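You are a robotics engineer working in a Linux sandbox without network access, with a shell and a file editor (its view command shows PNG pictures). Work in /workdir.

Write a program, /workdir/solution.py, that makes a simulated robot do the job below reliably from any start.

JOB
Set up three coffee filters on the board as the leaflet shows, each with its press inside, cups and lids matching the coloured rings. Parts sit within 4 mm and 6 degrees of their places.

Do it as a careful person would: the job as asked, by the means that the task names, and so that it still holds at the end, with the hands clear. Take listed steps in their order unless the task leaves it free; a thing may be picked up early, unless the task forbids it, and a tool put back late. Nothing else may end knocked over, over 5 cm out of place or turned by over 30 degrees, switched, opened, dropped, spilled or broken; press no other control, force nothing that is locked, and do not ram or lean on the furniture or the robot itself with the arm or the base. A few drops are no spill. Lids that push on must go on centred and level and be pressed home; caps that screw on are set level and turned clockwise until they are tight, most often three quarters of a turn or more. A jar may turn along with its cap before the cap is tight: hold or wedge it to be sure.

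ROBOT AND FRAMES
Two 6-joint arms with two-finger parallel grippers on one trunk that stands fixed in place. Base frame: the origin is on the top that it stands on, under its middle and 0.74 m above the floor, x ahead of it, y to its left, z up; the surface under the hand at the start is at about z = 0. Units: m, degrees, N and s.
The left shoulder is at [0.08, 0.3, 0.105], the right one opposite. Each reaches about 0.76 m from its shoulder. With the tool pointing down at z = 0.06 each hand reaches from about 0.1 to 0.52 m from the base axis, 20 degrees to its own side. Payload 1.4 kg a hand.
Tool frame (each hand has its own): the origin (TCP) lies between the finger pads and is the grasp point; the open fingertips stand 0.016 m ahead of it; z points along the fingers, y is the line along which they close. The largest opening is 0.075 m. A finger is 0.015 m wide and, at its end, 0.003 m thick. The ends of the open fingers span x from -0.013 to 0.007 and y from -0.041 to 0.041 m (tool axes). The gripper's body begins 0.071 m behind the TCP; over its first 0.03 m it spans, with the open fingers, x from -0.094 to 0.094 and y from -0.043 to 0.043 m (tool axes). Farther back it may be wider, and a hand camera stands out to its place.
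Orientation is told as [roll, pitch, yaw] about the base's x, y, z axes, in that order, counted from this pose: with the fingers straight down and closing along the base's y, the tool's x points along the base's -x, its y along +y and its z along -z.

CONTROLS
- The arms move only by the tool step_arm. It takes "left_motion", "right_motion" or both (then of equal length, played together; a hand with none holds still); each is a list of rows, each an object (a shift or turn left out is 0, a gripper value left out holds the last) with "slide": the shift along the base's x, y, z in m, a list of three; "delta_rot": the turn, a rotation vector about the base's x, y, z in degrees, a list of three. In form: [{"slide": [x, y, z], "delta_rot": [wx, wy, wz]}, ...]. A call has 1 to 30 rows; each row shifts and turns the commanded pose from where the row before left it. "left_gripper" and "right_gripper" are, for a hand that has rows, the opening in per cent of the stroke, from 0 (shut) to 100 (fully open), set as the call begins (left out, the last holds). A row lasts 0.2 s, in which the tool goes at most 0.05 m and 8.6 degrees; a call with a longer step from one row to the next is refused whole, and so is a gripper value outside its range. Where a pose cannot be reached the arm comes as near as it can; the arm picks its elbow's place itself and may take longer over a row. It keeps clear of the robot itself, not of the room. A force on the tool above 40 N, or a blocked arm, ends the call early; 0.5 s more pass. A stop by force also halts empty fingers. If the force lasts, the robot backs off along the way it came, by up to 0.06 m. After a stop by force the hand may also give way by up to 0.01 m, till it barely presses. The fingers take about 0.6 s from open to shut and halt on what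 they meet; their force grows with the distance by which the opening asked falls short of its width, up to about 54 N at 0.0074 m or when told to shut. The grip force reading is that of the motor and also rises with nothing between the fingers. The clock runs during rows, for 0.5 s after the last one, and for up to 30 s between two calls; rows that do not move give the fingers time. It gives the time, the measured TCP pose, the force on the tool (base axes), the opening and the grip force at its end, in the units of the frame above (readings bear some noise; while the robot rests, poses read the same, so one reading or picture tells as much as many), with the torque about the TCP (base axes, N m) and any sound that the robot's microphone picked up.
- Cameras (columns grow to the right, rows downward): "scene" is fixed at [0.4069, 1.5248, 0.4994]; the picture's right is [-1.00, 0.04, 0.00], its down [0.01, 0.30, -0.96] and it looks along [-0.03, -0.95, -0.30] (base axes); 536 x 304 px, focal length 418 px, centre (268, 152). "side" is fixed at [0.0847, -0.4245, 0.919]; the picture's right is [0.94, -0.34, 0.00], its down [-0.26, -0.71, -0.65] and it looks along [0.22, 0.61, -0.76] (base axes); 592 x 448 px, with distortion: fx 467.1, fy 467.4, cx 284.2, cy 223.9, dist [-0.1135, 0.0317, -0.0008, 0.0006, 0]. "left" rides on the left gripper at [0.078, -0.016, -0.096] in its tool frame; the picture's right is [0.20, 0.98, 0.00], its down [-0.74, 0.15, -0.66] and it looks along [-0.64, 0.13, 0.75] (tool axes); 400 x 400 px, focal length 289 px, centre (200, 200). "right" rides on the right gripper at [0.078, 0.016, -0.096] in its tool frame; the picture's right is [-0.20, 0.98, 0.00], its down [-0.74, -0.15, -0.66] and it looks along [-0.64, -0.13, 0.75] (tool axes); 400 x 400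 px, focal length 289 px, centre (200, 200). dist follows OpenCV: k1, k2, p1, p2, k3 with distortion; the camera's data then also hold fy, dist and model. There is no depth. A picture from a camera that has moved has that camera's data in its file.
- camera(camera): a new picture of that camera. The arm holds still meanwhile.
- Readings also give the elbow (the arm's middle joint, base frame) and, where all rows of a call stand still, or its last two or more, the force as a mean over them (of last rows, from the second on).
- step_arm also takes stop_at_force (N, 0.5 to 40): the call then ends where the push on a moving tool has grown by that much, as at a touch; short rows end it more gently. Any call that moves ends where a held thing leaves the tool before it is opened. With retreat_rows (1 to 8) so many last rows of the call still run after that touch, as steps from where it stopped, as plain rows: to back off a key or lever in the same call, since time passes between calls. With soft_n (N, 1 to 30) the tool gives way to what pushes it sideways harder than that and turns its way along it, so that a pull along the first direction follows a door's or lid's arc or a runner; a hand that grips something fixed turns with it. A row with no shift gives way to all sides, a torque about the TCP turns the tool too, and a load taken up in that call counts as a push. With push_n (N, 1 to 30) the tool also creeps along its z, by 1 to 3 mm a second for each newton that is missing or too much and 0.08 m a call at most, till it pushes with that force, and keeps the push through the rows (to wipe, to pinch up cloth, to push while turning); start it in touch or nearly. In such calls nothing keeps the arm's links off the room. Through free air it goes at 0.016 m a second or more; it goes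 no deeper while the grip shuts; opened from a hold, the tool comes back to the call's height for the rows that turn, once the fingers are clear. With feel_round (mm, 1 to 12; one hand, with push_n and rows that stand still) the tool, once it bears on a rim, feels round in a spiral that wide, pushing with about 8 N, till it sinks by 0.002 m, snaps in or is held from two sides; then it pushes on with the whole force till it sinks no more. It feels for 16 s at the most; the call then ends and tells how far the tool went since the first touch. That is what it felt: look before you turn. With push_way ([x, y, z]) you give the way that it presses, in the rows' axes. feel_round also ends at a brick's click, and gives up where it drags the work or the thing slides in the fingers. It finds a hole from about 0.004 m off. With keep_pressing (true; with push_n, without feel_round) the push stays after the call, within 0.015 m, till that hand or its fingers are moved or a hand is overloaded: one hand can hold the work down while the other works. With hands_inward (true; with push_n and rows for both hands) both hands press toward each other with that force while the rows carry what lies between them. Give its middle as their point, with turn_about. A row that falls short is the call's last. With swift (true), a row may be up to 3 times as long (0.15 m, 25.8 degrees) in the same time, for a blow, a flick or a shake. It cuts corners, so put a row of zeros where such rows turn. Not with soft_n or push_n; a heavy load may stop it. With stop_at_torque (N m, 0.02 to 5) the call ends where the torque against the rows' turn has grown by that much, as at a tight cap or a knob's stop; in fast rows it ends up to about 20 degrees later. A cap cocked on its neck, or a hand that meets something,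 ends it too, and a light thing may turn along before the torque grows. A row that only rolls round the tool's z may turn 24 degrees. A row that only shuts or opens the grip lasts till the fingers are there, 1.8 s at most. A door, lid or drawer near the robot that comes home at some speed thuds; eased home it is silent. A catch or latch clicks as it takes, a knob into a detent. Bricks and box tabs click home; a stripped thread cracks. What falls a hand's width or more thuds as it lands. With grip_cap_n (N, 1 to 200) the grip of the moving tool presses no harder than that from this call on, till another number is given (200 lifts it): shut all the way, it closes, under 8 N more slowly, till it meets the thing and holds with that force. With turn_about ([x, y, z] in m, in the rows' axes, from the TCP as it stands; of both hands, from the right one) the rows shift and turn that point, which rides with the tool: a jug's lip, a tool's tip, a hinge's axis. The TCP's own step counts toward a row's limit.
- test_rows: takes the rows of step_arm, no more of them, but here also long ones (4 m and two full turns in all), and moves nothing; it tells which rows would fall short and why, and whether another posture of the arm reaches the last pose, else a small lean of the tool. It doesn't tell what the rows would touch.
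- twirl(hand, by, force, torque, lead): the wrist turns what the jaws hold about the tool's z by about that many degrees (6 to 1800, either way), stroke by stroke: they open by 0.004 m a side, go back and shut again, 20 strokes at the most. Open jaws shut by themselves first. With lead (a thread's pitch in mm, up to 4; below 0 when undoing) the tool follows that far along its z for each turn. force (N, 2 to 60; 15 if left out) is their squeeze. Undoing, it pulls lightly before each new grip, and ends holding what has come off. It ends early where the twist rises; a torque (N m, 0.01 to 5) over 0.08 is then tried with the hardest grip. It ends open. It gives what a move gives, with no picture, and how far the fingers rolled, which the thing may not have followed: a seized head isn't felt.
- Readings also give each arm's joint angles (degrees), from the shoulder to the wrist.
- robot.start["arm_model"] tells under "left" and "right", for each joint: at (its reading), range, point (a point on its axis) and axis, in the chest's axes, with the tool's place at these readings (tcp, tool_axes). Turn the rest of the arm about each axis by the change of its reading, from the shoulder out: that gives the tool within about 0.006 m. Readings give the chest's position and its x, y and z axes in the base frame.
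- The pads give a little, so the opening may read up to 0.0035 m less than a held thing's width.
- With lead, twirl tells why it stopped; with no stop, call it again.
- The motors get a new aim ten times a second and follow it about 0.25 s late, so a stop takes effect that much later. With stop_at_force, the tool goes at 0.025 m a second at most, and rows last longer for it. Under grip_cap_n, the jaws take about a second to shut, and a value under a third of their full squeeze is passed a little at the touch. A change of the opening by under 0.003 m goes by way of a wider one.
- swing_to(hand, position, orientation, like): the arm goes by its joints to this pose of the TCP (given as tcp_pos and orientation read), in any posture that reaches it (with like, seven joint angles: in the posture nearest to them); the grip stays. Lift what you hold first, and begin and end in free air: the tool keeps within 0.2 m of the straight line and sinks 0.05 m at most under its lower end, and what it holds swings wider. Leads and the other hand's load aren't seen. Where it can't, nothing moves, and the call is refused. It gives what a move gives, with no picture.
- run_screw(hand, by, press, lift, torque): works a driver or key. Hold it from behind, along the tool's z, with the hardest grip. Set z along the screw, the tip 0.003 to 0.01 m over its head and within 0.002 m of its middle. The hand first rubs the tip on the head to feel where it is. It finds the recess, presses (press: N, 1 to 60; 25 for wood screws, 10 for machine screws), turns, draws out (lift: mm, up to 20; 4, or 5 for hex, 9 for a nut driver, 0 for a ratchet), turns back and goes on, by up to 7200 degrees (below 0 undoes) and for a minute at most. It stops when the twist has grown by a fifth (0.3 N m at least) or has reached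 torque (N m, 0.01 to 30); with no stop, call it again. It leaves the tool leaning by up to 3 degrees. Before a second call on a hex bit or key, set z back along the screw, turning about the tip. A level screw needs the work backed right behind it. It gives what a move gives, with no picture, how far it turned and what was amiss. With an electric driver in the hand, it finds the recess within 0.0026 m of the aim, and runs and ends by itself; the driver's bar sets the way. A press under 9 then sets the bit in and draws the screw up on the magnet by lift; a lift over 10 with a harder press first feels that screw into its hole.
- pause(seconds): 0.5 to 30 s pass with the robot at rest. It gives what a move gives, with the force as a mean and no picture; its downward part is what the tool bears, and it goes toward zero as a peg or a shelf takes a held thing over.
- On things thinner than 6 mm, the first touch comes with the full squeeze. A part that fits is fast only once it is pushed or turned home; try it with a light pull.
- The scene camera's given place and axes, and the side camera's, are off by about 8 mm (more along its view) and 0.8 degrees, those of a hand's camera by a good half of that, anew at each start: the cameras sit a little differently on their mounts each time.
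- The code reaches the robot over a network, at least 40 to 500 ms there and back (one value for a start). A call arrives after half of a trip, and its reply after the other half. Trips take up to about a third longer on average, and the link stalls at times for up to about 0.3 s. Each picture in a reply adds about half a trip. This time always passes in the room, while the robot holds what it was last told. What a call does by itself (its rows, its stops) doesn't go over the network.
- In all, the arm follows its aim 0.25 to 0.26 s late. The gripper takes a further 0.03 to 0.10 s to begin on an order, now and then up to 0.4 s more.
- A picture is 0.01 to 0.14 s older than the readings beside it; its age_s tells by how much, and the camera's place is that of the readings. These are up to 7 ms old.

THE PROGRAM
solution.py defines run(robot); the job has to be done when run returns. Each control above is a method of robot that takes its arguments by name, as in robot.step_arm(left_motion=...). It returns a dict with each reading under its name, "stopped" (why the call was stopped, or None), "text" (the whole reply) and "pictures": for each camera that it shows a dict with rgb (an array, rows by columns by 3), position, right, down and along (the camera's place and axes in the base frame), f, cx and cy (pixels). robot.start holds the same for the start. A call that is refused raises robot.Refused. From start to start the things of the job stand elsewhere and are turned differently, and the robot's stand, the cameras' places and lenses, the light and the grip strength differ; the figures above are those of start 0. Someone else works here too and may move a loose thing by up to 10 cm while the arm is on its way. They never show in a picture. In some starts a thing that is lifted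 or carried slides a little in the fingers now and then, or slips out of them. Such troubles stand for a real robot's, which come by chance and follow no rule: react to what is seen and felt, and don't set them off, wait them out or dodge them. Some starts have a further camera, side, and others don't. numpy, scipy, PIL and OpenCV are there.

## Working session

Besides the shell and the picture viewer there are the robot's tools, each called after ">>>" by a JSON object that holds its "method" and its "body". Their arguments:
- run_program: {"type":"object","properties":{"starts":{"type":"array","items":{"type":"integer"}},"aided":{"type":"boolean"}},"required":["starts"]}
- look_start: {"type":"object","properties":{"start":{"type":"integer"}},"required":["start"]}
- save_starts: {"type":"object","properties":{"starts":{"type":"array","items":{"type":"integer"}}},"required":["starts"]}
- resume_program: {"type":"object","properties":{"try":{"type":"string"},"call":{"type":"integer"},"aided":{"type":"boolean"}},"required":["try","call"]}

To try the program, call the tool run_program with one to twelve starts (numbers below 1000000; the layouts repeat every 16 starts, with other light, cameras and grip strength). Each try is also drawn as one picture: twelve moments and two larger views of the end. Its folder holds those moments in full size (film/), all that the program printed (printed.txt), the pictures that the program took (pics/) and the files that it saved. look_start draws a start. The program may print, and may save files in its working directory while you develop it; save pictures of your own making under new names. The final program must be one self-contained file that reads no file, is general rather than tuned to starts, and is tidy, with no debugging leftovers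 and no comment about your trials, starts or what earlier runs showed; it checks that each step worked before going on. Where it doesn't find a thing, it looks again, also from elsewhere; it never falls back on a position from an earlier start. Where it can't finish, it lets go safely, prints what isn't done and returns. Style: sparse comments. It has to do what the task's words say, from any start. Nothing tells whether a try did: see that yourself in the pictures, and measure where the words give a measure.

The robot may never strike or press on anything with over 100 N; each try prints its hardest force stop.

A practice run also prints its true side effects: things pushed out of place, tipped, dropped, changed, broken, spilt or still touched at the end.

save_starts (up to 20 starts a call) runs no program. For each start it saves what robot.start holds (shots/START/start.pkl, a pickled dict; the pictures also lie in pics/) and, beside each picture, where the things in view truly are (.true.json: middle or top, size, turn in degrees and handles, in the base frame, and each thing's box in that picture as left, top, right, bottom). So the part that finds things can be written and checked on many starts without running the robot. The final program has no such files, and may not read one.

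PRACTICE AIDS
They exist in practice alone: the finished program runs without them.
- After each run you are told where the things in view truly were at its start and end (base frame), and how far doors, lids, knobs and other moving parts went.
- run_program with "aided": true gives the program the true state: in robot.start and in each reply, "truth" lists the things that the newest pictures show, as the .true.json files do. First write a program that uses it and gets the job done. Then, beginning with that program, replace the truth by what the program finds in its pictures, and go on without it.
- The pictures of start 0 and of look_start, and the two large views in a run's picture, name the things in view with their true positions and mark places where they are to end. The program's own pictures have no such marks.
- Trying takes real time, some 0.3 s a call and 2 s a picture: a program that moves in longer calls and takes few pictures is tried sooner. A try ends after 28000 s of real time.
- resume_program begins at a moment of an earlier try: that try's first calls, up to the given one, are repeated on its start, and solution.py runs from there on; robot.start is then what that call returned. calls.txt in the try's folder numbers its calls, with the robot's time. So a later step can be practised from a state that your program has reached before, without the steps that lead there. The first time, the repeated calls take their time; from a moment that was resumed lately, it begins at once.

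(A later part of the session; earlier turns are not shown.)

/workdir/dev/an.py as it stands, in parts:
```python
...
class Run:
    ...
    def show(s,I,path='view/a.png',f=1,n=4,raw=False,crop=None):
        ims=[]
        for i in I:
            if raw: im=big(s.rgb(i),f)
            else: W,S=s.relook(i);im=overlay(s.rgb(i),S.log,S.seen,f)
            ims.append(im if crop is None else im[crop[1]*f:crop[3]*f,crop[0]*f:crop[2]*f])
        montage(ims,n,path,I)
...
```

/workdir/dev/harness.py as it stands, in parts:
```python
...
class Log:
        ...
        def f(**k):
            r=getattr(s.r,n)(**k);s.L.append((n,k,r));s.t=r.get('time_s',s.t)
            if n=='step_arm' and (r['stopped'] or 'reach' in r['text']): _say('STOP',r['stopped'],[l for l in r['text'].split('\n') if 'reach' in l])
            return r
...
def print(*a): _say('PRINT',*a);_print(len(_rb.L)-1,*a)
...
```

```bash
cd /workdir && cat src/e_sight.py src/f_plan.py
```

```text
def circles(pic, shape, blocked):
    """Places on the table where the picture shows the main circle of a shape."""
    (radius, level), pitch, half = shape.main, 1.6 * MM, 270
    along = pic.axes[:, 2]
    middle = pic.eye + unit(along * [1, 1, 0]) * min(0.3, (pic.eye[2] - level) * np.tan(lean(-along)))
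    origin = np.r_[middle[:2] - half * pitch, level]
    K = np.array([[pic.f, 0, pic.centre[0]], [0, pic.f, pic.centre[1]], [0, 0, 1]])
    warp = K @ pic.axes.T @ np.c_[EX * pitch, EY * pitch, origin - pic.eye]
    flat, free = (cv2.warpPerspective(image, warp, (2 * half, 2 * half), flags=cv2.INTER_LINEAR | cv2.WARP_INVERSE_MAP)
                  for image in (pic.rgb, np.float32(~blocked)))
    field = grain(flat, 1.0, pic.floor)[1] * cv2.erode(free, np.ones((5, 5)))[..., None]
    n = int(radius / pitch) + 3
    x, y = np.meshgrid(np.arange(-n, n + 1), np.arange(-n, n + 1))
    band, angle = np.exp(-0.5 * ((np.hypot(x, y) - radius / pitch) / 0.8) ** 2), 2 * np.arctan2(y, x)
    kernel = np.dstack([band * np.cos(angle), band * np.sin(angle)]) / band.sum()
    score = np.pad(cv2.matchTemplate(field, np.float32(kernel), cv2.TM_CCORR), n)
    rows, cols = np.nonzero((score >= cv2.dilate(score, np.ones((9, 9)))) & (score > 0.4))
    order = np.argsort(-score[rows, cols])[:14]
    return [np.r_[origin[:2] + pitch * np.array([cols[i], rows[i]]), 0] for i in order]


def tint(pic, shape, pose, hidden, radius, level):
    """Hue, saturation and brightness round a circle of a part; the table counts as grey."""
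    a = np.linspace(0, 2 * np.pi, 32, endpoint=False)
    R, ring = frame_of(pose), np.c_[radius * np.cos(a), radius * np.sin(a), np.full(32, level)] * MM
    X = pose[:3] + ring @ R.T
    own = shape.blocks(ring, (pic.eye - pose[:3]) @ R, 2.5 * MM) & (shape is not SHAPES['glass'])
    X = X[pic.inside(X) & ~own & ~hidden(X)]
    if len(X) < 4:
        return None
    rgb = np.maximum(pic.sample(pic.project(X)[0]), 1) / pic.table
    hue, saturation, value = cv2.cvtColor(np.float32(rgb)[None], cv2.COLOR_RGB2HSV)[0].T
    rich = saturation >= np.median(saturation)
    return np.median((hue[rich] + 60) % 360 - 60), np.median(saturation[rich]), np.median(value)


def identify(pic, kind, pose, hidden):
    """The colour of what has been fitted: '' if it has none, None if it isn't of that kind."""
    def at(*circle):
        return tint(pic, SHAPES[kind], pose, hidden, *circle)

    body = at(*{'ring': (32.8, 31), 'glass': (14, 22), 'cup': (34, 9), 'press': (16, 3), 'lid': (20, 12.5)}[kind])
    if body is None:
        return None
    hue, saturation, value = body
    if kind == 'glass':
        return '' if saturation < 0.4 and value > 0.5 else None
    if kind == 'press':
        return '' if value > 0.5 and (saturation < 0.05 or saturation < 0.4 and hue > 130) else None
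    dark = at(*{'ring': (43, 31), 'cup': (12, 58), 'lid': (3, 28.2)}[kind])
    if saturation < 0.3 or hue > 200 or dark is None or dark[2] > 0.9:
        return None
    return COLOURS[int(np.searchsorted([22, 85], hue))]


class Sight:
    """Keeps the world up to date from pictures."""

    def __init__(self, world):
        self.world, self.held, self.grip = world, None, None
        self.pic, self.hulls, self.seen, self.area = None, [], {}, None

    def board(self):
        """The middle of the board's foot and its axes; y points away from the robot."""
        rings = [self.world.place(t) for t in self.world.of_kind('ring') if t.found]
        if len(rings) < 3:
            return None
        middle = np.mean(rings, 0)
        along = unit(max((a - b for a in rings for b in rings), key=norm) * [1, 1, 0])
        along *= np.sign(cross(UP, along) @ (middle - self.world.chain.foot))
        return middle, np.array([along, cross(UP, along), UP]).T

    def hand_blocks(self, X):
        lens, lens_axes = self.world.mount()
        local = (X - self.pic.eye) @ self.pic.axes @ lens_axes.T + lens
        return np.any([hull_blocks(planes, local, lens, 1.0 * MM) for planes in self.hulls], 0)

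    def hider(self, skip=None):
        """A test for points that the hand, the board or another thing hides."""
        def hidden(X):
            eye, out = self.pic.eye, self.hand_blocks(X)
            toward = unit(X.mean(0) - eye)
            for thing in self.world.things:
                pose = self.world.pose(thing)
                if thing.found and thing is not skip and norm(cross(pose[:3] + 0.03 * UP - eye, toward)) < 0.1:
                    R = frame_of(pose)
                    out |= thing.shape.blocks((X - pose[:3]) @ R, (eye - pose[:3]) @ R)
            board = self.board()
            if board and not (skip and skip.kind == 'ring'):
                planes = np.c_[np.r_[np.eye(3), -np.eye(3)], -np.r_[BOARD, BOARD]]
                out |= hull_blocks(planes, (X - board[0]) @ board[1], (eye - board[0]) @ board[1], 0)
            return out
        return hidden

    def take(self, data, q, way, width):
        self.pic, self.hulls, self.seen = Picture(data), hand_hulls(width), {}
        self.log = []
        self.world.advance(q, way)
        self.world.aim(self.pic)

    def fit(self, thing, slack):
        spread = self.world.spread(self.pic, thing) + np.diag(np.square(slack))
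        return Fit(self.pic, thing.shape, self.world.pose(thing), spread, self.hider(thing))

    def track(self):
        """Measures every known thing in view, and counts a miss for each that is gone."""
        world, pic = self.world, self.pic
        ahead = [t for t in world.things if t.found and t is not self.held
                 and pic.inside(world.place(t) + t.shape.main[1] * UP, -60) and norm(world.place(t) - pic.eye) < 0.7]
        doubtful = {}
        for thing in sorted(ahead, key=lambda t: (t.colour is None, norm(world.place(t) - pic.eye))):
            fit = self.fit(thing, [1.2 * MM, 1.2 * MM, 0.5 * MM, 0.3 * DEG, 0.3 * DEG])
            self.log.append((thing, fit))
            if fit.sound():
                (self.seen if world.absorb(pic, thing, fit) else doubtful)[thing] = fit
            elif fit.share > 0.7 and fit.quality < 0.3:
                thing.misses += 1
        for thing, fit in doubtful.items():
            if fit.quality > 0.7:
                world.loosen(thing, [3 * MM, 3 * MM, 0, 0, 0])
                if world.absorb(pic, thing, fit):
                    self.seen[thing] = fit
        for thing in self.seen:
            thing.hits, thing.misses = thing.hits + 1, 0
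        if self.held:
            world.x[self.held.slot] = self.carried_pose()

    def sightings(self, kinds):
        """Unexplained parts on the table in the picture, the best first."""
        pic, hidden, found = self.pic, self.hider(), []
        uv = np.stack(np.meshgrid(*(np.arange(2, n, 4) for n in pic.size)), -1)
        rays = np.dstack([(uv - pic.centre) / pic.f, np.ones(uv.shape[:2])]).reshape(-1, 3)
        blocked = self.hand_blocks(pic.eye + rays @ pic.axes.T).reshape(uv.shape[:2]).repeat(4, 0).repeat(4, 1)
        for kind in kinds:
            for place in circles(pic, SHAPES[kind], blocked):
                if not self.plausible(kind, place):
                    continue
                sight = place - pic.eye
                spread = block_diag((2 * MM) ** 2 * np.eye(3) + 0.02 ** 2 * np.outer(sight, sight), np.eye(2) * (3 * DEG) ** 2)
                fit = Fit(pic, SHAPES[kind], np.r_[place, 0, 0], spread, hidden)
                if fit.sound() and fit.share > 0.65 and fit.quality > (0.68 if kind == 'glass' else 0.8):
                    colour = identify(pic, kind, fit.pose, hidden)
                    self.log.append(((kind, colour), fit))
                    if colour is not None:
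                        found.append((kind, colour or None, place, fit))
        return sorted(found, key=lambda f: (f[0] == 'press', -f[3].quality * f[3].support ** 0.3))

    def plausible(self, kind, place):
        """Parts stand within reach, off the leaflet and apart from what is known."""
        board, pic = self.board(), self.pic
        if norm(place - self.world.chain.foot) > 0.8 or norm(place) < 0.06 or norm(place - pic.eye) > 0.75:
            return False
        if board and kind != 'ring' and (place - board[0]) @ board[1][:, 1] > 0.16:
            return False
        return all(norm((place - self.world.place(t))[:2]) > (0.045 if t in self.seen else 0.025)
                   for t in self.world.things if t.found and not t.misses)

    def discover(self, kinds):
        """Gives each unexplained part in view to the thing that it most likely is."""
        world = self.world
        for kind, colour, place, fit in self.sightings(kinds):
            place = fit.pose_in(self.pic)[:3]
            place = (place - (place - self.pic.eye) * place[2] / (place - self.pic.eye)[2]) * [1, 1, 0]
            open_slots = [t for t in world.of_kind(kind) if t.colour == colour and t not in self.seen
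                          and t is not self.held and t.base is None and (not t.found or t.misses)]
            if not open_slots or not self.plausible(kind, place):
                continue
            thing = min(open_slots, key=lambda t: norm(world.place(t) - place) if t.found else 0.12)
            before = world.x.copy(), world.P.copy(), thing.found, thing.misses
            world.put(thing, np.r_[place, 0, 0], world.STANDING * [5, 5, 1, 1, 1])
            if world.absorb(self.pic, thing, fit, 20):
                thing.hits, self.seen[thing] = 1, fit
            else:
                world.x, world.P, thing.found, thing.misses = before
                world.aim(self.pic)

    def seize(self, part, q, way):
        """From now on the part rides with the camera; the jaws have centred it."""
        world = self.world
        p, R = world.tool(q, way)[:2]
        lens, lens_axes = world.mount()
        pose = world.pose(part)
        foot = (pose[:3] - p) @ R
        foot[1] *= 0.3
        self.held, self.grip, part.base = part, ((foot - lens) @ lens_axes, axis_of(pose) @ R @ lens_axes), None

    def in_tool(self):
        """The held part's foot and axis in the tool frame."""
        lens, lens_axes = self.world.mount()
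        return lens + lens_axes @ self.grip[0], lens_axes @ self.grip[1]

    def carried_pose(self):
        return np.r_[self.pic.eye + self.pic.axes @ self.grip[0], (self.pic.axes @ self.grip[1])[:2]]

    def watch_grip(self):
        """Measures how the held part sits; it may have slid along the pads or turned between them."""
        pic, part = self.pic, self.held
        guess, R = self.carried_pose(), pic.axes @ self.world.mount()[1].T
        axis = axis_of(guess)
        turn = np.r_[cross(R[:, 1], -axis * GRASPS[part.kind].level), cross(R[:, 1], axis)[:2]]
        fits = []
        for slip, twist in ((0.7 * MM, 1 * DEG), (4 * MM, 6 * DEG)):
            ways = np.array([np.r_[R[:, 0], 0, 0] * slip, np.r_[R[:, 2], 0, 0] * slip, turn * twist])
            spread = ways.T @ ways + np.diag([0.7 * MM] * 3 + [0.7 * DEG] * 2) ** 2
            fits.append(Fit(pic, part.shape, guess, spread, self.hider(part)))
            if fits[0].quality > 0.85:
                break
        fit = fits[-1] if fits[-1].quality > fits[0].quality + 0.05 else fits[0]
        self.log.append((part, fit))
        if fit.sound():
            self.grip, self.seen[part] = (fit.place, fit.axis), fit
        self.world.x[part.slot] = self.carried_pose()

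    def let_go(self, pose, doubt, base):
        part, self.held = self.held, None
        self.world.put(part, pose, [doubt, doubt] + ([1.2 * MM, 1.5 * DEG, 1.5 * DEG] if base else [*World.STANDING[2:]]))
        part.base = base
        while base and base.base:
            self.world.loosen(base, [0.5 * MM, 0.5 * MM, 0, 0, 0])
            base = base.base


class Grasp:
    """How a kind of part is held and seated; lengths in mm.

    point lies in the tool frame and comes to the part's axis at the given level. seat is the
    height of the part's foot over the foot of what it sits on; it enters that at entry.
    """

    def __init__(self, point, level, width, opening, release, back, seat, entry):
        self.point = np.array(point) * MM
        self.level, self.width, self.opening, self.release, self.back, self.seat, self.entry = (
            np.array([level, width, opening, release, back, seat, entry]) * MM)

    def pose(self, foot, R):
        return foot + self.level * UP - apply(R, self.point)

    def away(self, R):
        """The shift back along the fingers that takes them clear of the part."""
        return R[..., 2] / np.minimum(R[..., 2:, 2], -0.55) * self.back


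GRASPS = {
    'glass': Grasp((-2, 0, 0), 58, 57, 75, 72, 50, 19.5, 31),
    'cup': Grasp((-2, 0, 0), 44, 56, 75, 72, 48, 68.5, 75),
    'press': Grasp((-1, 0, 6), 25, 12, 36, 22, 42, 22, 58),
    'lid': Grasp((-1, 0, 6), 28.5, 14, 36, 32, 36, 52, 58),
}
TILTS, TURNS = np.arange(6, 65, 2) * DEG, np.arange(-100, 101, 10) * DEG


def hand_balls(width):
    """Points with radii that cover the hand, in the tool frame."""
    balls = [(0.088, y, -0.107, 0.02) for y in (-0.018, 0.018)] + [(0.04, 0, -0.125, 0.02)]
    balls += [(-0.0445, 0, z, 0.045) for z in (-0.11, -0.15, -0.19)]
    for side in (-1, 1):
        for z in (0.015, 0, -0.015, -0.03, -0.046, -0.062):
            far, thick = (np.interp(-z, -FINGER[:, 0], FINGER[:, k]) for k in (1, 2))
            balls += [(x, side * (width + thick) / 2, z, thick / 2 * (z < 0)) for x in (FINGER_EDGE, far)]
        balls += [(x, side * y, -0.082, 0.018) for x in (-0.078, -0.045, -0.012) for y in (0.02, 0.055)]
    return np.array(balls)


def box_distance(X, middle, axes, half):
    d = abs((X - middle) @ axes) - half
    return norm(np.maximum(d, 0)) + np.minimum(d.max(-1), 0)


class Planner:
    """Chooses postures and ways that keep clear of everything known."""

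    def __init__(self, world, sight):
        self.world, self.sight, self.foot = world, sight, world.chain.foot
        self.random, self.caution = np.random.default_rng(0), []

    def columns(self, skip):
        """Obstacles as upright cylinders: x, y, radius, bottom, top."""
        other = self.foot * [1, -1, 1]
        columns = [(0, 0, 0.056, 0, 0.075), (0, 0, 0.024, 0, 0.12), (-0.03, 0, 0.03, 0, 1),
                   (*other[:2], 0.09, 0, 0.5), *self.caution]
        for thing in self.world.things:
            if thing.found and thing not in skip:
                x, y, z = self.world.place(thing)
                columns += [(x, y, r, z + low, z + high) for r, low, high in thing.shape.bulk]
        return np.array(columns)

    def distance(self, X, skip):
        """How far points are from the obstacles, the board and the leaflet behind it."""
        c = self.columns(skip)
        out = np.hypot(X[..., :1] - c[:, 0], X[..., 1:2] - c[:, 1]) - c[:, 2]
        over = np.maximum(X[..., 2:] - c[:, 4], c[:, 3] - X[..., 2:])
        d = np.where((out > 0) & (over > 0), np.hypot(out, over), np.maximum(out, over)).min(-1)
        board = self.sight.board()
        if board:
            middle, axes = board
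            d = np.minimum(d, box_distance(X, middle + 0.31 * axes[:, 1], axes, [0.36, 0.14, 0.28]))
            if not any(t.kind == 'ring' for t in skip):
                d = np.minimum(d, box_distance(X, middle, axes, BOARD))
        return d

    def clearance(self, q, width, skip=(), load=None):
        """The least gap round the hand and arm at each posture; load is points in the tool frame."""
        p, R, joints, _ = self.world.tool(q)
        balls = hand_balls(width) if load is None else np.r_[hand_balls(width), np.c_[load, 0 * load[:, 0]]]
        hand = p[:, None] + balls[:, :3] @ R.transpose(0, 2, 1)
        shoulder, elbow, knuckle = (joints[:, k, None] for k in (1, 2, 3))
        X = np.concatenate([hand, elbow + np.linspace(0, 1, 5)[:, None] * (knuckle - elbow)], 1)
        gap = np.minimum(self.distance(X, skip), X[..., 2]) - np.r_[balls[:, 3], [0.045] * 5]
        upper = elbow - shoulder
        along = np.clip(dot(hand - shoulder, upper) / dot(upper, upper), 0, 1)[..., None]
        base = self.foot + np.clip(hand[..., 2:], 0, 0.09) * UP
        own = np.minimum(norm(hand - shoulder - along * upper) - 0.045, norm(hand - base) - 0.055)
        return np.minimum(gap.min(1), (own - balls[:, 3]).min(1))

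    def cost(self, poses, R, width, skip):
        """The price of passing through tool places with the axes R; infinite where it can't."""
        q, room = self.world.joints(np.array(poses), R)
        room = room.min(0)
        gap = np.full(room.shape, -1.0)
        able = room > 1.5 * DEG
        if able.any():
            gap[able] = np.min([self.clearance(each[able], width, skip) for each in q], 0)
        cost = (np.maximum(0.022 - gap, 0) / 0.007) ** 2 + (np.maximum(7 * DEG - room, 0) / (3 * DEG)) ** 2
        return np.where(gap > 0.003, cost, np.inf)

    def headings(self, place, turns=TURNS):
        return heading(place - self.foot) + turns

    def pick_costs(self, part, foot):
        """Costs of taking a part that stands at foot, by tilt and turn."""
        grasp, R = GRASPS[part.kind], tool_axes(self.headings(foot), TILTS[:, None])
        p = grasp.pose(foot, R)
        poses = [p + grasp.away(R) * s for s in (0, 0.5, 1)]
        return self.cost(poses, R, grasp.opening, [part, part.base] if part.base else [part]) + (TURNS / (45 * DEG)) ** 2

    def place_costs(self, part, base, foot, R, p):
        """Costs of setting a part down at foot from the tool poses R, p."""
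        grasp = GRASPS[part.kind]
        poses = [p, p + hover(grasp, base) * UP, p + grasp.away(R)]
        return self.cost(poses, R, grasp.release, [part, base] if base and part.kind == 'press' else [part])

    def upright_costs(self, part, base, foot):
        R = tool_axes(self.headings(foot), TILTS[:, None])
        return self.place_costs(part, base, foot, R, GRASPS[part.kind].pose(foot, R)) + (TURNS / (45 * DEG)) ** 2

    def seat(self, part, base):
        """Where a part's foot belongs: on its base, and as near the ring's middle as that allows."""
        ring = base
        while ring.base:
            ring = ring.base
        below = self.world.place(base)
        inward = np.clip((self.world.place(ring) - below) * [0.5, 0.5, 0], -0.7 * MM, 0.7 * MM)
        return below + inward + GRASPS[part.kind].seat * UP

    def transfer(self, part, base):
        """The tool's axes for taking a part, and a spot on the table if it must be taken anew."""
        foot = self.world.place(part)
        pick = self.pick_costs(part, foot)
        steep = 44 if part.kind in ('glass', 'cup') else 32
        final = self.upright_costs(part, base, self.seat(part, base)).min(1) + ((TILTS / DEG - 22) / 10) ** 2
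        final[TILTS > steep * DEG] = np.inf
        total, spot = pick.min(1) + final, None
        if total.min() > 12:
            best = total.min()
            for place in self.free_spots(part):
                onward = (self.pick_costs(part, place).min(1) + final).min()
                if onward < 10:
                    costs = pick.min(1) + self.upright_costs(part, None, place).min(1) + onward + 8 + TILTS
                    if costs.min() < best:
                        best, total, spot = costs.min(), costs, place
        if not np.isfinite(total.min()):
            return None, None
        k = np.argmin(total)
        return tool_axes(self.headings(foot)[np.argmin(pick[k])], TILTS[k]), spot

    def free_spots(self, part):
        """Roomy places on the table among the parts, near the given one and easy to reach."""
        foot = self.world.place(part) * [1, 1, 0]
        grid = corners([np.arange(0, 0.7, 0.02), np.arange(-0.6, 0.6, 0.02), [0.0]])
        grid = grid[(grid[:, :2] @ self.sight.area[:, :2].T + self.sight.area[:, 2]).max(1) < 0.03]
        room = np.minimum(self.distance(grid + 0.005 * UP, [part]), norm(grid - self.foot) - 0.15)
        score = np.minimum(room, 0.11) - 0.1 * norm(grid - foot) - 0.5 * np.maximum(abs(norm(grid - self.foot) - 0.39) - 0.1, 0)
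        spots = []
        for i in np.argsort(-score):
            if room[i] > 0.06 and len(spots) < 6 and all(norm(grid[i] - s) > 0.06 for s in spots):
                spots.append(grid[i])
        return spots

    def stretch_costs(self, a, b, width, skip, load, up):
        """The price of going straight by the joints from each a to each b."""
        s = np.linspace(0, 1, 14)[:, None, None]
        q = a + s * (b - a)
        gap = self.clearance(q.reshape(-1, 6), width, skip, load).reshape(q.shape[:2])
        p, R = self.world.chain.forward(q)[:2]
        length = norm(np.diff(p, axis=0)).sum(0) + 0.08 * norm(b - a)
        cost = length * (1 + ((np.maximum(0.035 - gap, 0) / 0.008) ** 2).mean(0))
        free = gap[1:-1].min(0) > np.minimum(0.004 + 0.025 * length, np.minimum(gap[0], gap[-1]) - 0.001)
        if up is not None:
            free &= lean(R @ up).max(0) < np.maximum(lean(R[0] @ up), 6 * DEG) + 3 * DEG
        return np.where(free, cost, np.inf), length

    def route(self, start, goal, width, skip=(), load=None, up=None):
        """Postures that lead from start to goal; up is the axis of a load that must stay upright."""
        args = width, skip, load, up
        (direct,), (length,) = self.stretch_costs(start[None], goal[None], *args)
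        if direct < 1.6 * length + 0.1:
            return [goal]
        best, way = direct, [goal]
        for scatter in (0.02, 0.06, 0.12):
            first, last = (self.vias(q, up, scatter, width, skip, load) for q in (start, goal))
            out = self.stretch_costs(np.broadcast_to(start, first.shape), first, *args)[0]
            home = self.stretch_costs(last, np.broadcast_to(goal, last.shape), *args)[0]
            i, j = np.nonzero(np.isfinite(out[:, None] + home))
            some = self.random.permutation(len(i))[:150]
            if len(some):
                i, j = i[some], j[some]
                costs = out[i] + self.stretch_costs(first[i], last[j], *args)[0] + home[j]
                k = np.argmin(costs)
                if costs[k] < best:
                    best, way = costs[k], [first[i[k]], last[j[k]], goal]
            if best < 3 * length + 0.6:
                break
        return way if np.isfinite(best) else None

    def vias(self, q, up, scatter, width, skip, load):
        """The posture itself and some in free air above and round it."""
        p, R = self.world.tool(q)[:2]
        n = 200
        shift = self.random.normal(0, scatter, (n, 3)) * [1, 1, 0]
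        shift[:, 2] = self.random.uniform(min(p[2], 0.15), max(0.29, p[2] + 0.03), n) - p[2]
        turn = rot(self.random.normal(0, 5 * scatter, (n, 1)) * UP) @ R
        if up is None:
            turn = turn @ rot(self.random.normal(0, 0.1 + scatter, (n, 1)) * EY)
        vias, room = self.world.joints(p + shift, turn)
        vias = vias[room > 2 * DEG][:40]
        return np.r_[q[None], vias[self.clearance(vias, width, skip, load) > 0.015][:18]] if len(vias) else q[None]


def hover(grasp, base):
    """How high over its seat a part is first lined up."""
    return (grasp.entry - grasp.seat if base else 0) + 0.016
```

```bash
cd /workdir && cat src/g_arm.py src/h_job.py dev/harness.py dev/an.py dev/lib.py dev/build.sh
```

```text
class Setback(Exception):
    """A step didn't work; the part in question is tried again from the beginning."""


class Arm:
    """Moves one arm. A joint only turns once its aim leads it by more than its friction band."""

    def __init__(self, robot, hand):
        self.robot, self.hand = robot, hand
        self.chain = Chain(robot.start, hand)
        self.aim_pose = read_pose(robot.start, hand)
        self.aim = self.q = self.chain.inverse(*self.aim_pose)[0]
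        self.way = np.zeros(6)
        self.usual = np.array([[-0.3, -0.45, -0.5, -0.55, -0.35, -0.35], [0.25, 0.35, 0.35, 0.3, 0.2, 0.25]]) * DEG
        self.band = self.usual.copy()
        self.width = robot.start[hand + '_gripper_width']

    def rows(self, postures):
        rows, (p, R) = [], self.aim_pose
        for next_p, next_R in zip(*self.chain.forward(np.array(postures))[:2]):
            rows.append({'slide': (next_p - p).tolist(), 'delta_rot': (rotvec(next_R @ R.T) / DEG).tolist()})
            p, R = next_p, next_R
        return rows

    def allows(self, postures):
        reply = self.robot.test_rows(**{self.hand + '_motion': self.rows(postures)})
        return 'fall short' not in reply['text']

    def play(self, postures, width=None, **options):
        """Runs one row for each posture; tells whether all of them ran."""
        if width is not None:
            options[self.hand + '_gripper'] = float(np.clip(100 * width / STROKE, 0, 100))
        for i in range(0, len(postures), 30):
            part, before = postures[i:i + 30], self.q
            reply = self.robot.step_arm(**{self.hand + '_motion': self.rows(part)}, **options)
            self.q = self.chain.inverse(*read_pose(reply, self.hand))[0]
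            self.width = reply[self.hand + '_gripper_width']
            self.way = np.clip(self.way + (self.q - before) / (0.12 * DEG), -1, 1)
            if reply['stopped'] or 'out of reach' in reply['text']:
                self.aim, self.aim_pose = self.q, self.chain.forward(self.q)[:2]
                return False
            self.aim, self.aim_pose = part[-1], self.chain.forward(part[-1])[:2]
        return True

    def paced(self, way, pace):
        """A posture for each row along the way, starting and ending gently."""
        nodes = np.array([self.q, *way])
        s = np.linspace(0, len(way), 20 * len(way) + 1)
        q = np.stack([np.interp(s, np.arange(len(nodes)), column) for column in nodes.T], 1)
        p, R = self.chain.forward(q)[:2]
        turn = norm(rotvec(R[1:] @ R[:-1].transpose(0, 2, 1)))
        along = np.r_[0, np.cumsum(np.maximum(norm(np.diff(p, axis=0)), 0.28 * turn) + 1e-9)]
        n = int(np.ceil(along[-1] / pace))
        speed = np.minimum(3, np.minimum(np.arange(n + 4), np.arange(n + 4)[::-1]) + 1) if n > 1 else np.ones(1)
        return np.stack([np.interp(np.cumsum(speed) / speed.sum() * along[-1], along, column) for column in q.T], 1)

    def follow(self, way, pace=0.03, width=None, **options):
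        """Goes through postures by the joints; tells whether it got to the end."""
        start = at = turned = self.q
        aims, direction, band = [], np.zeros(6), self.band
        for q in self.paced(way, pace):
            goes = abs(q - at) > 0.04 * DEG
            turned = np.where(goes & (np.sign(q - at) != direction), at, turned)
            direction, at = np.where(goes, np.sign(q - at), direction), np.where(goes, q, at)
            aims.append(at + np.select([direction < 0, direction > 0], band, band.mean(0)))
        aims = np.clip(aims, *(self.chain.limits + [0.3 * DEG, -0.3 * DEG]).T)
        if not self.play([*aims, aims[-1]], width, **options):
            return False
        side, far = direction == np.array([[-1], [1]]), abs(at - turned) > 1.5 * DEG
        lead = self.aim - self.q
        self.usual += 0.15 * (side & far) * np.clip(lead - self.usual, -DEG, DEG)
        change = (side * (lead - band)).sum(0) * np.where(abs(self.q - start) < 0.05 * DEG, 1, 0.7)
        self.band = np.clip(band + np.where(side, change, change * np.where(far, 0.5, 0.2)), self.usual - 0.6 * DEG, self.usual + 0.6 * DEG)
        self.way = np.where(far, direction, self.way)
        return True

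    def grip(self, width, rows=4, **options):
        return self.play([self.aim] * rows, width, **options)


SURVEY = np.array([[-70, -15, 80, 84, 50, 114], [-45, 5, 60, 84, 50, 114], [-20, -5, 68, 84, 50, 114],
                   [5, -15, 80, 84, 50, 114], [30, -5, 68, 84, 50, 114], [52, -25, 90, 84, 50, 114]]) * DEG
SQUEEZE = 25


class Worker:
    """One arm with what it knows of the table."""

    def __init__(self, robot, hand):
        self.robot, self.hand, self.arm = robot, hand, Arm(robot, hand)
        self.world = World(self.arm.chain, hand)
        self.sight = Sight(self.world)
        self.planner = Planner(self.world, self.sight)
        self.measured = self.world.find_fingers(Picture(robot.start['pictures'][hand]), self.arm.width)

    def rise(self):
        self.arm.follow([np.r_[self.arm.q[0], np.array([-5, 85, 84, 90]) * DEG, self.arm.q[5]]])

    def park(self):
        self.arm.follow([np.array([-40, -20, 95, 84, 90, 0]) * DEG], width=STROKE)

    def look(self, discover=()):
        data = self.robot.camera(camera=self.hand)['pictures'][self.hand]
        self.sight.take(data, self.arm.q, self.arm.way, self.arm.width)
        if self.sight.held:
            self.sight.watch_grip()
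        self.sight.track()
        if discover:
            self.sight.discover(discover)
        return self.sight.seen

    def tool(self):
        return self.world.tool(self.arm.q, self.arm.way)[:2]

    def check(self, done):
        held = self.sight.held
        if held and self.arm.width < GRASPS[held.kind].width - 6 * MM:
            self.sight.let_go(self.world.pose(held) * [1, 1, 0, 0, 0], 10 * MM, None)
            held.misses = 1
            raise Setback(f'the {held} slipped out')
        if not done:
            raise Setback('the arm was stopped')

    def travel(self, goal, width=None):
        held, load, up = self.sight.held, None, None
        if held:
            foot, up = self.sight.in_tool()
            a = np.arange(8) * np.pi / 4
            load = np.array([(r * np.cos(b), r * np.sin(b), z) for r, z, _ in held.shape.bulk[:1] for b in a])
            load = foot + load @ swing(UP, up).T
        way = self.planner.route(self.arm.q, goal, max(width or 0, self.arm.width), [held] * bool(held), load, up)
        if way is None:
            raise Setback('no free way')
        self.check(self.arm.follow(way, 0.022 if held else 0.035, width))

    def slide(self, p, R, pace=0.01):
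        """Takes the tool along a straight line to its true pose p, R."""
        here, axes = self.tool()
        s = np.linspace(0, 1, int(norm(p - here) / 0.015) + 2)[1:, None]
        way, room = self.world.joints(here + s * (p - here), rot(s * rotvec(R @ axes.T)) @ axes, self.arm.way)
        if room.min() < -1 * DEG:
            raise Setback('out of reach')
        self.check(self.arm.follow(list(way), pace))

    def trim(self, point, goal, tolerance, tries=4):
        """Brings a point of the tool to goal by the first three joints; gives what is left."""
        for attempt in range(tries + 1):
            p, R, points, axes = self.world.tool(self.arm.q, self.arm.way)
            error = goal - p - R @ point
            if norm(error / tolerance) < 1 or attempt == tries:
                return error
            J = cross(axes[:3], goal - points[:3]).T
            step = np.linalg.solve(J.T @ J + 1e-4 * np.eye(3), J.T @ error)
            step[abs(step) * norm(J.T) < 0.35 * min(tolerance)] = 0
            self.check(self.arm.follow([self.arm.q + np.r_[step, 0, 0, 0]], 0.01))

    def has_board(self):
        """Looks for the board from above, and tells whether it lies on this arm's side."""
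        for goal in SURVEY[2:4]:
            self.arm.follow([goal], 0.035, 0)
            self.look(SHAPES)
            rings = [self.world.place(t) for t in self.world.of_kind('ring') if t.found]
            if rings:
                return np.mean(rings, 0)[1] * self.arm.chain.foot[1] > 0
        return False

    def survey(self):
        for goal in SURVEY[[1, 0, 3, 4, 5]]:
            self.arm.follow([goal], 0.035, 0)
            self.look(SHAPES)
        places = [self.world.place(t)[:2] for t in self.world.things if t.found]
        self.sight.area = ConvexHull(places).equations

    def find(self, thing):
        """Looks from above, nearest to its last place first, till the thing is seen."""
        last = self.world.place(thing)
        p, R = self.world.tool(SURVEY)[:2]
        for k in np.argsort(norm((p + R @ self.world.lens - last)[:, :2])):
            self.travel(SURVEY[k], 0)
            thing.misses += 1
            if thing in self.look(SHAPES):
                return
        raise Setback(f'the {thing} is not to be found')

    def pick(self, part, R):
        grasp, world = GRASPS[part.kind], self.world
        planned = world.place(part)
        self.planner.caution = [(*planned[:2], 0.14, 0, part.shape.height)]
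        try:
            self.travel(world.joints(grasp.pose(planned, R) + grasp.away(R), R)[0], grasp.opening)
        finally:
            self.planner.caution = []
        if part not in self.look():
            part.misses += 1
            raise Setback(f'the {part} is not where it was')
        if norm(world.place(part) - planned) > 8 * MM:
            raise Setback(f'the {part} has moved')
        self.slide(grasp.pose(world.place(part), R), R)
        self.look()
        error = self.trim(grasp.point, world.place(part) + grasp.level * UP, np.array([1.5, 1.5, 1.2]) * MM)
        self.note('grasp', part, error)
        if part.misses or norm(error) > 5 * MM:
            self.leave(part, grasp.opening)
            raise Setback(f'the fingers did not get round the {part}')
        self.arm.grip(0, 6, grip_cap_n=SQUEEZE)
        if abs(self.arm.width - grasp.width) > 5 * MM:
            self.leave(part, grasp.opening)
            raise Setback(f'the {part} was not caught')
        base = part.base
        self.sight.seize(part, self.arm.q, self.arm.way)
        self.look()
        p, R = self.tool()
        self.slide(p + (hover(grasp, base) * UP if base else 0.6 * grasp.away(R)), R)
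        self.look()

    def carry_pose(self, foot, R):
        """The tool pose near the axes R at which the held part stands upright at foot."""
        place, up = self.sight.in_tool()
        axis = R @ up
        R = rot(unit(cross(axis, UP)) * lean(axis)[..., None]) @ R
        return foot - apply(R, place), R

    def line_up(self, goal, R):
        """Holds the part upright at goal(), by pictures that show both it and its place."""
        part = self.sight.held
        self.slide(*self.carry_pose(goal(), R))
        for _ in range(5):
            seen, before = self.look(), self.arm.q
            if lean(axis_of(self.world.pose(part))) > 2.5 * DEG:
                self.slide(*self.carry_pose(goal(), self.tool()[1]))
            error = self.trim(self.sight.in_tool()[0], goal(), np.array([0.8, 0.8, 2]) * MM)
            self.note('hover', part, error, part in seen)
            if self.arm.q is before:
                break

    def lower(self, seat):
        """Sets the held part on its seat; tells whether it got there."""
        part, R = self.sight.held, self.tool()[1]
        self.slide(seat() - R @ self.sight.in_tool()[0], R, 0.006)
        for _ in range(2):
            before = self.arm.q
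            self.trim(self.sight.in_tool()[0], seat() - 0.3 * MM * UP, np.array([1.5, 1.5, 1.2]) * MM, 2)
            if self.arm.q is not before or not _:
                self.look()
            error = self.world.place(part) - seat()
            self.note('down', part, error, part in self.sight.seen)
            if norm(error[:2]) < 2.2 * MM and error[2] < 1.5 * MM:
                return True
        return norm(error[:2]) < 2.5 * MM and error[2] < 3 * MM

    def place(self, part, base, spot):
        grasp, world, planner = GRASPS[part.kind], self.world, self.planner

        def seat():
            return planner.seat(part, base) if base else spot

        R, high = self.tool()[1], hover(grasp, base) * UP
        turns = planner.headings(seat()) - heading(cross(R[:, 1], UP))
        p, R = self.carry_pose(seat(), rot(turns[:, None] * UP) @ R)
        costs = planner.place_costs(part, base, seat(), R, p) + (TURNS / (45 * DEG)) ** 2
        if not np.isfinite(costs.min()):
            raise Setback(f'no posture to set the {part} down')
        p, R = p[np.argmin(costs)], R[np.argmin(costs)]
        self.travel(world.joints(p + high, R)[0])
        for _ in range(3):
            self.look()
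            if base and base.misses:
                raise Setback(f'the {base} is not where it was')
            self.line_up(lambda: seat() + high - 0.011 * UP, R)
            if self.lower(seat):
                break
            self.slide(*self.carry_pose(seat() + high, R))
        else:
            raise Setback(f'the {part} does not go into its place')
        self.arm.grip(grasp.release)
        self.sight.let_go(np.r_[world.place(part)[:2], seat()[2], 0, 0], 1.2 * MM, base)
        self.leave(part, grasp.release)
        self.note('left', part, world.place(part) - seat(), part in self.sight.seen, round(lean(axis_of(world.pose(part))) / DEG, 1))

    def leave(self, part, width):
        self.arm.grip(width, 1)
        p, R = self.tool()
        self.slide(p + GRASPS[part.kind].away(R), R, 0.012)
        self.look()

    def note(self, *what):
        pass

    def set_up(self, part, base):
        for _ in range(8):
            try:
                if self.sight.held:
                    self.place(part, None, self.planner.free_spots(part)[0])
                for thing in self.world.things:
                    if thing.base is None and (not thing.found or thing.misses > (thing is not part)):
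                        self.find(thing)
                R, spot = self.planner.transfer(part, base)
                if R is None:
                    raise Setback(f'the {part} is out of reach')
                self.pick(part, R)
                self.place(part, base if spot is None else None, spot)
                if part.base:
                    return True
            except Setback as trouble:
                print(trouble)
        return False

    def work(self):
        self.survey()
        tops = self.world.of_kind('ring')
        for kind in GRASPS:
            for k, ring in enumerate(self.world.of_kind('ring')):
                free = [t for t in self.world.of_kind(kind) if t.base is None and t.colour in (None, ring.colour)]
                part = min(free, key=lambda t: norm(self.world.place(t) - self.world.place(ring)))
                if not self.set_up(part, tops[k]):
                    return
                if kind != 'press':
                    tops[k] = part


def run(robot):
    workers = [Worker(robot, hand) for hand in ('left', 'right')]
    for worker in workers:
        worker.rise()
    for worker, other in (workers, workers[::-1]):
        other.park()
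        if worker.has_board():
            worker.work()
            worker.travel(SURVEY[2], 0)
            worker.look()
            break

import pickle, time, traceback
class Log:
    def __init__(s,robot): s.r=robot;s.L=[('start',{},robot.start)];s.start=robot.start;s.Refused=robot.Refused;s.t=0
    def __getattr__(s,n):
        def f(**k):
            r=getattr(s.r,n)(**k);s.L.append((n,k,r));s.t=r.get('time_s',s.t)
            if n=='step_arm' and (r['stopped'] or 'reach' in r['text']): _say('STOP',r['stopped'],[l for l in r['text'].split('\n') if 'reach' in l])
            return r
        return f
_lines=[];_snaps={};_rb=None;_print=print
def _say(*a):
    _lines.append('%d t%.0f '%(len(_rb.L)-1,_rb.t)+' '.join(str((x*1000).round(1).tolist()) if isinstance(x,np.ndarray) else str(x) for x in a))
def print(*a): _say('PRINT',*a);_print(len(_rb.L)-1,*a)
Worker.note=lambda self,*a:_say(*a)
_look=Worker.look
def _state(w): return dict(x=w.world.x.copy(),P=w.world.P.astype(np.float64).copy(),wq=w.world.q,things=[(t.found,w.world.things.index(t.base) if t.base else None,t.hits,t.misses) for t in w.world.things],held=w.world.things.index(w.sight.held) if w.sight.held else None,grip=w.sight.grip)
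def _look2(self,*a,**k):
    b=_state(self);r=_look(self,*a,**k);i=len(_rb.L)-1;e=_state(self);del e['P']
    _snaps[i]=dict(hand=self.hand,before=b,after=e,q=self.arm.q,way=self.arm.way,width=self.arm.width,discover=list(a[0]) if a else [],eye=self.sight.pic.eye,axes=self.sight.pic.axes,
        fits=[(str(t),f.quality,f.share,f.support,any(f is x for x in r.values()),f.pose) for t,f in self.sight.log],caller=[f.name for f in traceback.extract_stack()[-3:-1]])
    return r
Worker.look=_look2
_run=run
def run(robot):
    global _rb
    _rb=Log(robot);t0=time.time();c0=time.process_time()
    try: _run(_rb)
    except Exception: _say(traceback.format_exc());_print(traceback.format_exc()[-600:])
    _say('END wall %.0f cpu %.0f'%(time.time()-t0,time.process_time()-c0))
    pickle.dump((_rb.L,_snaps),open('log.pkl','wb'));open('notes.txt','w').write('\n'.join(_lines)+'\n')
exec(open('/workdir/dev/lib.py').read())
class Run:
    def __init__(s,name):
        s.L,s.S=pickle.load(open(glob.glob(f'/workdir/runs/{name}/log.pkl')[0],'rb'));s.st=s.L[0][2]
    def restore(s,i,when='before'):
        n=s.S[i];h=n['hand'];W=World(Chain(s.st,h),h);S=Sight(W);b=n[when];W.x=b['x'].copy();W.P=n['before']['P'].copy();W.q=b['wq']
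        for t,(f,ba,hi,mi) in zip(W.things,b['things']): t.found,t.base,t.hits,t.misses=f,None if ba is None else W.things[ba],hi,mi
        S.held=None if b['held'] is None else W.things[b['held']];S.grip=b['grip'];return W,S,n
    def rgb(s,i): return s.L[i][2]['pictures'][s.S[i]['hand']]['rgb']
    def relook(s,i,discover=None):
        W,S,n=s.restore(i);S.take(s.L[i][2]['pictures'][n['hand']],n['q'],n['way'],n['width'])
        if S.held: S.watch_grip()
        S.track();d=n['discover'] if discover is None else discover
        if d: S.discover(d)
        return W,S
    def show(s,I,path='view/a.png',f=1,n=4,raw=False,crop=None):
        ims=[]
        for i in I:
            if raw: im=big(s.rgb(i),f)
            else: W,S=s.relook(i);im=overlay(s.rgb(i),S.log,S.seen,f)
            ims.append(im if crop is None else im[crop[1]*f:crop[3]*f,crop[0]*f:crop[2]*f])
        montage(ims,n,path,I)
def moves(r,h):
    ch=Chain(r.st,h);p,R=read_pose(r.st,h);q=c=ch.inverse(p,R)[0];out=[]
    for i,(n,k,rep) in enumerate(r.L):
        if n!='step_arm' or h+'_motion' not in k: continue
        C=[c]
        for row in k[h+'_motion']: p=p+row.get('slide',0);R=rot(np.array(row.get('delta_rot',[0,0,0]))*DEG)@R;C.append(ch.inverse(p,R)[0])
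        q2=ch.inverse(*read_pose(rep,h))[0];out.append((i,np.array(C)/DEG,q/DEG,q2/DEG,rep));q,c=q2,C[-1]
        if rep['stopped'] or 'out of reach' in rep['text']: p,R=read_pose(rep,h);c=q2
    return out
import sys,glob,pickle,time
sys.path.insert(0,'/workdir/dev')
from v import montage
for _f in sorted(glob.glob('/workdir/src/*.py')): exec(compile(open(_f).read(),_f,'exec'))
np.set_printoptions(precision=1,suppress=True,linewidth=200)
def dots(im,uv,col,f):
    for u in uv: cv2.circle(im,tuple((((u+0.5)*f-0.5)*16).round().astype(int).tolist()),int(16*(0.5 if f<2 else 1)),col,-1,cv2.LINE_AA,4)
def big(rgb,f): return cv2.resize(np.ascontiguousarray(rgb),None,fx=f,fy=f,interpolation=cv2.INTER_CUBIC)
def true_things(truth):
    out=[]
    for t in truth:
        n=t['name'].split();c=np.array(t['centre']);k=n[-1]
        if k in SHAPES: out.append((k,n[0] if n[0] in COLOURS else None,np.array([c[0],c[1],t['foot_top_z'][0]])))
        if k=='board':
            u=np.array([np.cos(np.radians(t['yaw'])),np.sin(np.radians(t['yaw'])),0])
            out+=[('ring',None,np.r_[c[:2],0]+u*0.105*i) for i in(-1,0,1)]
    return out
def overlay(rgb,log,seen,f=1):
    im=big(rgb,f)
    for t,fit in log:
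        if not hasattr(fit,'dbg'): continue
        line,o,w,g=fit.dbg;used=any(fit is x for x in seen.values())
        dots(im,line.uv[g>0.3],(0,0,255) if used else (0,255,255),f);dots(im,line.uv[g<=0.3],(255,0,255),f)
        u=(line.uv.mean(0)*f).astype(int);cv2.putText(im,'%s %.2f'%((t.kind[0] if isinstance(t,Thing) else t[0][0].upper()+str(t[1])[:1]),fit.quality),(int(u[0])-15,int(line.uv[:,1].max()*f)+10),0,0.35*f**.5,(0,0,0) if used else (255,0,0),1,cv2.LINE_AA)
    return im
#!/bin/bash
cd /workdir; cat src/*.py dev/harness.py $@ > solution.py; python -m py_compile solution.py && wc -l solution.py
```

```bash
cd /workdir && for s in 2 6 4; do echo == $s; cat runs/008_start$s/notes.txt | cut -c1-200 | head -70; done; ls runs/008_start2
```

```text
== 2
27 t78 PRINT the glass is not to be found
39 t114 PRINT the glass is not to be found
51 t151 PRINT the glass is not to be found
63 t187 PRINT the glass is not to be found
75 t222 PRINT the glass is not to be found
87 t259 PRINT the glass is not to be found
99 t295 PRINT the glass is not to be found
111 t331 PRINT the glass is not to be found
113 t337 END wall 454 cpu 109
== 6
32 t85 PRINT the gold lid is not to be found
44 t116 PRINT the gold lid is not to be found
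56 t147 PRINT the gold lid is not to be found
68 t178 PRINT the gold lid is not to be found
80 t209 PRINT the gold lid is not to be found
92 t239 PRINT the gold lid is not to be found
104 t270 PRINT the gold lid is not to be found
116 t302 PRINT the gold lid is not to be found
118 t307 END wall 464 cpu 120
== 4
20 t56 grasp glass [-1.2, 0.1, -0.7]
32 t75 hover glass [-1.3, 0.5, -1.1] True
33 t75 hover glass [-0.3, 0.4, -0.4] True
37 t80 down glass [0.4, -0.2, 0.0] True
41 t86 left glass [0.3, -0.2, -0.5] True 0.4
43 t93 PRINT the glass is not where it was
49 t111 grasp glass [0.7, 1.0, 0.7]
61 t130 hover glass [0.4, 0.1, 0.5] True
64 t133 hover glass [0.1, 0.6, -0.5] True
65 t133 hover glass [-0.1, 0.7, -0.7] True
68 t137 down glass [-0.7, -0.6, -0.6] True
72 t143 left glass [-0.6, -0.5, -0.7] True 0.1
79 t156 grasp glass [-0.6, -0.3, 0.8]
90 t177 hover glass [-0.3, -0.2, -0.2] True
91 t177 hover glass [-0.1, -0.2, -0.6] True
94 t181 down glass [-1.2, 0.4, 0.0] True
98 t186 left glass [-0.5, -0.2, -0.7] True 0.1
101 t196 STOP None ["left hand out of reach, approached as far as the arm can: row 4 (row 4: the arm would meet the robot's body; short by 0.005 m and 0.0 degrees)"]
101 t196 PRINT the arm was stopped
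104 t205 STOP None ["left hand out of reach, approached as far as the arm can: row 3 (row 3: the arm would meet the robot's body; short by 0.004 m and 0.0 degrees)"]
104 t205 PRINT the arm was stopped
107 t209 STOP None ["left hand out of reach, approached as far as the arm can: row 4 (row 4: the arm would meet the robot's body; short by 0.008 m and 0.0 degrees)"]
107 t209 PRINT the arm was stopped
110 t214 STOP None ["left hand out of reach, approached as far as the arm can: row 4 (row 4: the arm would meet the robot's body; short by 0.007 m and 0.0 degrees)"]
110 t214 PRINT the arm was stopped
113 t218 STOP None ["left hand out of reach, approached as far as the arm can: row 3 (row 3: the arm would meet the robot's body; short by 0.003 m and 0.0 degrees)"]
113 t218 PRINT the arm was stopped
116 t223 STOP None ["left hand out of reach, approached as far as the arm can: row 3 (row 3: the arm would meet the robot's body; short by 0.004 m and 0.0 degrees)"]
116 t223 PRINT the arm was stopped
119 t228 STOP None ["left hand out of reach, approached as far as the arm can: row 4 (row 4: the arm would meet the robot's body; short by 0.007 m and 0.0 degrees)"]
119 t228 PRINT the arm was stopped
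122 t232 STOP None ["left hand out of reach, approached as far as the arm can: row 4 (row 4: the arm would meet the robot's body; short by 0.006 m and 0.0 degrees)"]
122 t232 PRINT the arm was stopped
125 t241 END wall 380 cpu 50
calls.txt
film
film.png
log.pkl
notes.txt
pics
printed.txt
solution.py
```

```bash
cd /workdir && cat > dev/a1.py <<'E'
exec(open('/workdir/dev/an.py').read())
r=Run(sys.argv[1]);I=sorted(r.S)[:int(sys.argv[2])]
r.show(I,f=1,n=4)
for i in I: print(i,[(f[0],round(f[1],2),round(f[2],2),f[4]) for f in r.S[i]['fits']])
E
python dev/a1.py 008_start2 8 | sed 's/np.float64//g' | cut -c1-900
```

```text
5 [("('ring', 'gold')", (1.0), (1.0), True), ("('ring', 'green')", (1.0), (1.0), True), ("('glass', '')", (0.7), (1.0), False), ("('glass', '')", (0.82), (1.0), True), ("('cup', 'gold')", (1.0), (1.0), False), ("('cup', 'gold')", (0.98), (1.0), True), ("('press', None)", (0.84), (1.0), False), ("('lid', 'red')", (0.91), (1.0), False), ("('lid', 'red')", (0.82), (1.0), False), ("('lid', 'red')", (1.0), (1.0), True), ("('lid', None)", (0.88), (1.0), False), ("('lid', 'gold')", (0.87), (1.0), False)]
7 [('gold cup', (0.93), (1.0), True), ('gold ring', (1.0), (1.0), True), ('red lid', (1.0), (0.45), False), ('green ring', 0.0, (0.0), False), ('glass', (0.86), (1.0), True), ("('ring', 'red')", (0.86), (1.0), True), ("('press', '')", (0.88), (1.0), True), ("('press', '')", (0.91), (1.0), True), ("('press', '')", (0.91), (1.0), True), ("('lid', 'red')", (0.95), (1.0), False)]
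9 [('red lid', (1.0), (0.66), False), ('red ring', (0.84), (1.0), True), ('gold cup', (0.98), (1.0), True), ('gold ring', 0.0, (0.15), False), ('press', (0.91), (1.0), True), ('press', (0.98), (1.0), True), ('press', (0.96), (1.0), True), ('glass', (0.75), (1.0), True), ("('press', None)", (1.0), (1.0), False), ("('lid', 'green')", (1.0), (1.0), True)]
11 [('green ring', 0.0, (0.11), False), ('gold ring', (1.0), (0.42), True), ('red lid', 0.0, (0.09), False), ('red ring', (0.91), (1.0), True), ('green lid', 0.0, (0.2), False), ('gold cup', 0.0, (0.08), False), ('press', 0.0, (0.0), False), ('press', 0.0, (0.0), False), ('press', 0.0, (0.0), False), ('glass', (0.65), (0.82), True), ("('glass', '')", (0.86), (1.0), True), ("('glass', None)", (0.69), (1.0), False), ("('glass', '')", (0.69), (1.0), False), ("('cup', 'green')", (1.0), (1.0), True), ("('cup', 'red')", (0.98), (0.82), True), ("('lid', None)", (0.91), (1.0), False), ("('lid', 'green')", (0.88), (1.0), False), ("('lid', 'gold')", (0.95), (1.0), True), ("('lid', 'green')", (0.82), (1.0), False)]
13 [('green ring', 0.0, (0.0), False), ('green cup', (0.97), (1.0), True), ('red cup', (0.93), (1.0), True), ('gold lid', (0.96), (1.0), True), ('red lid', 0.0, (0.0), False), ('gold ring', 0.0, (0.0), False), ('red ring', 0.0, (0.0), False), ('glass', (0.94), (0.39), False), ('press', 0.0, (0.0), False), ('press', 0.0, (0.0), False), ('press', 0.0, (0.0), False), ('glass', 0.0, (0.0), False)]
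15 [('red cup', (1.0), (0.47), True), ('gold lid', 0.0, (0.0), False), ('green cup', (0.98), (1.0), True), ('red lid', 0.0, (0.0), False), ('green ring', 0.0, (0.0), False), ('gold ring', 0.0, (0.0), False), ('glass', (0.89), (1.0), True), ('press', 0.0, (0.0), False)]
17 [('red cup', (0.97), (0.47), True), ('gold lid', 0.0, (0.0), False), ('green cup', (0.97), (1.0), True), ('red lid', 0.0, (0.0), False), ('green ring', 0.0, (0.0), False), ('gold ring', 0.0, (0.0), False), ('glass', (0.84), (1.0), True), ('press', 0.0, (0.0), False)]
19 [('green ring', 0.0, (0.0), False), ('green cup', (0.98), (1.0), True), ('red cup', (1.0), (1.0), True), ('gold lid', (0.96), (1.0), True), ('red lid', 0.0, (0.0), False), ('gold ring', 0.0, (0.0), False), ('red ring', 0.0, (0.0), False), ('glass', (0.94), (0.41), False), ('press', 0.0, (0.0), False), ('press', 0.0, (0.0), False), ('press', 0.0, (0.0), False), ('glass', 0.0, (0.0), False)]
```

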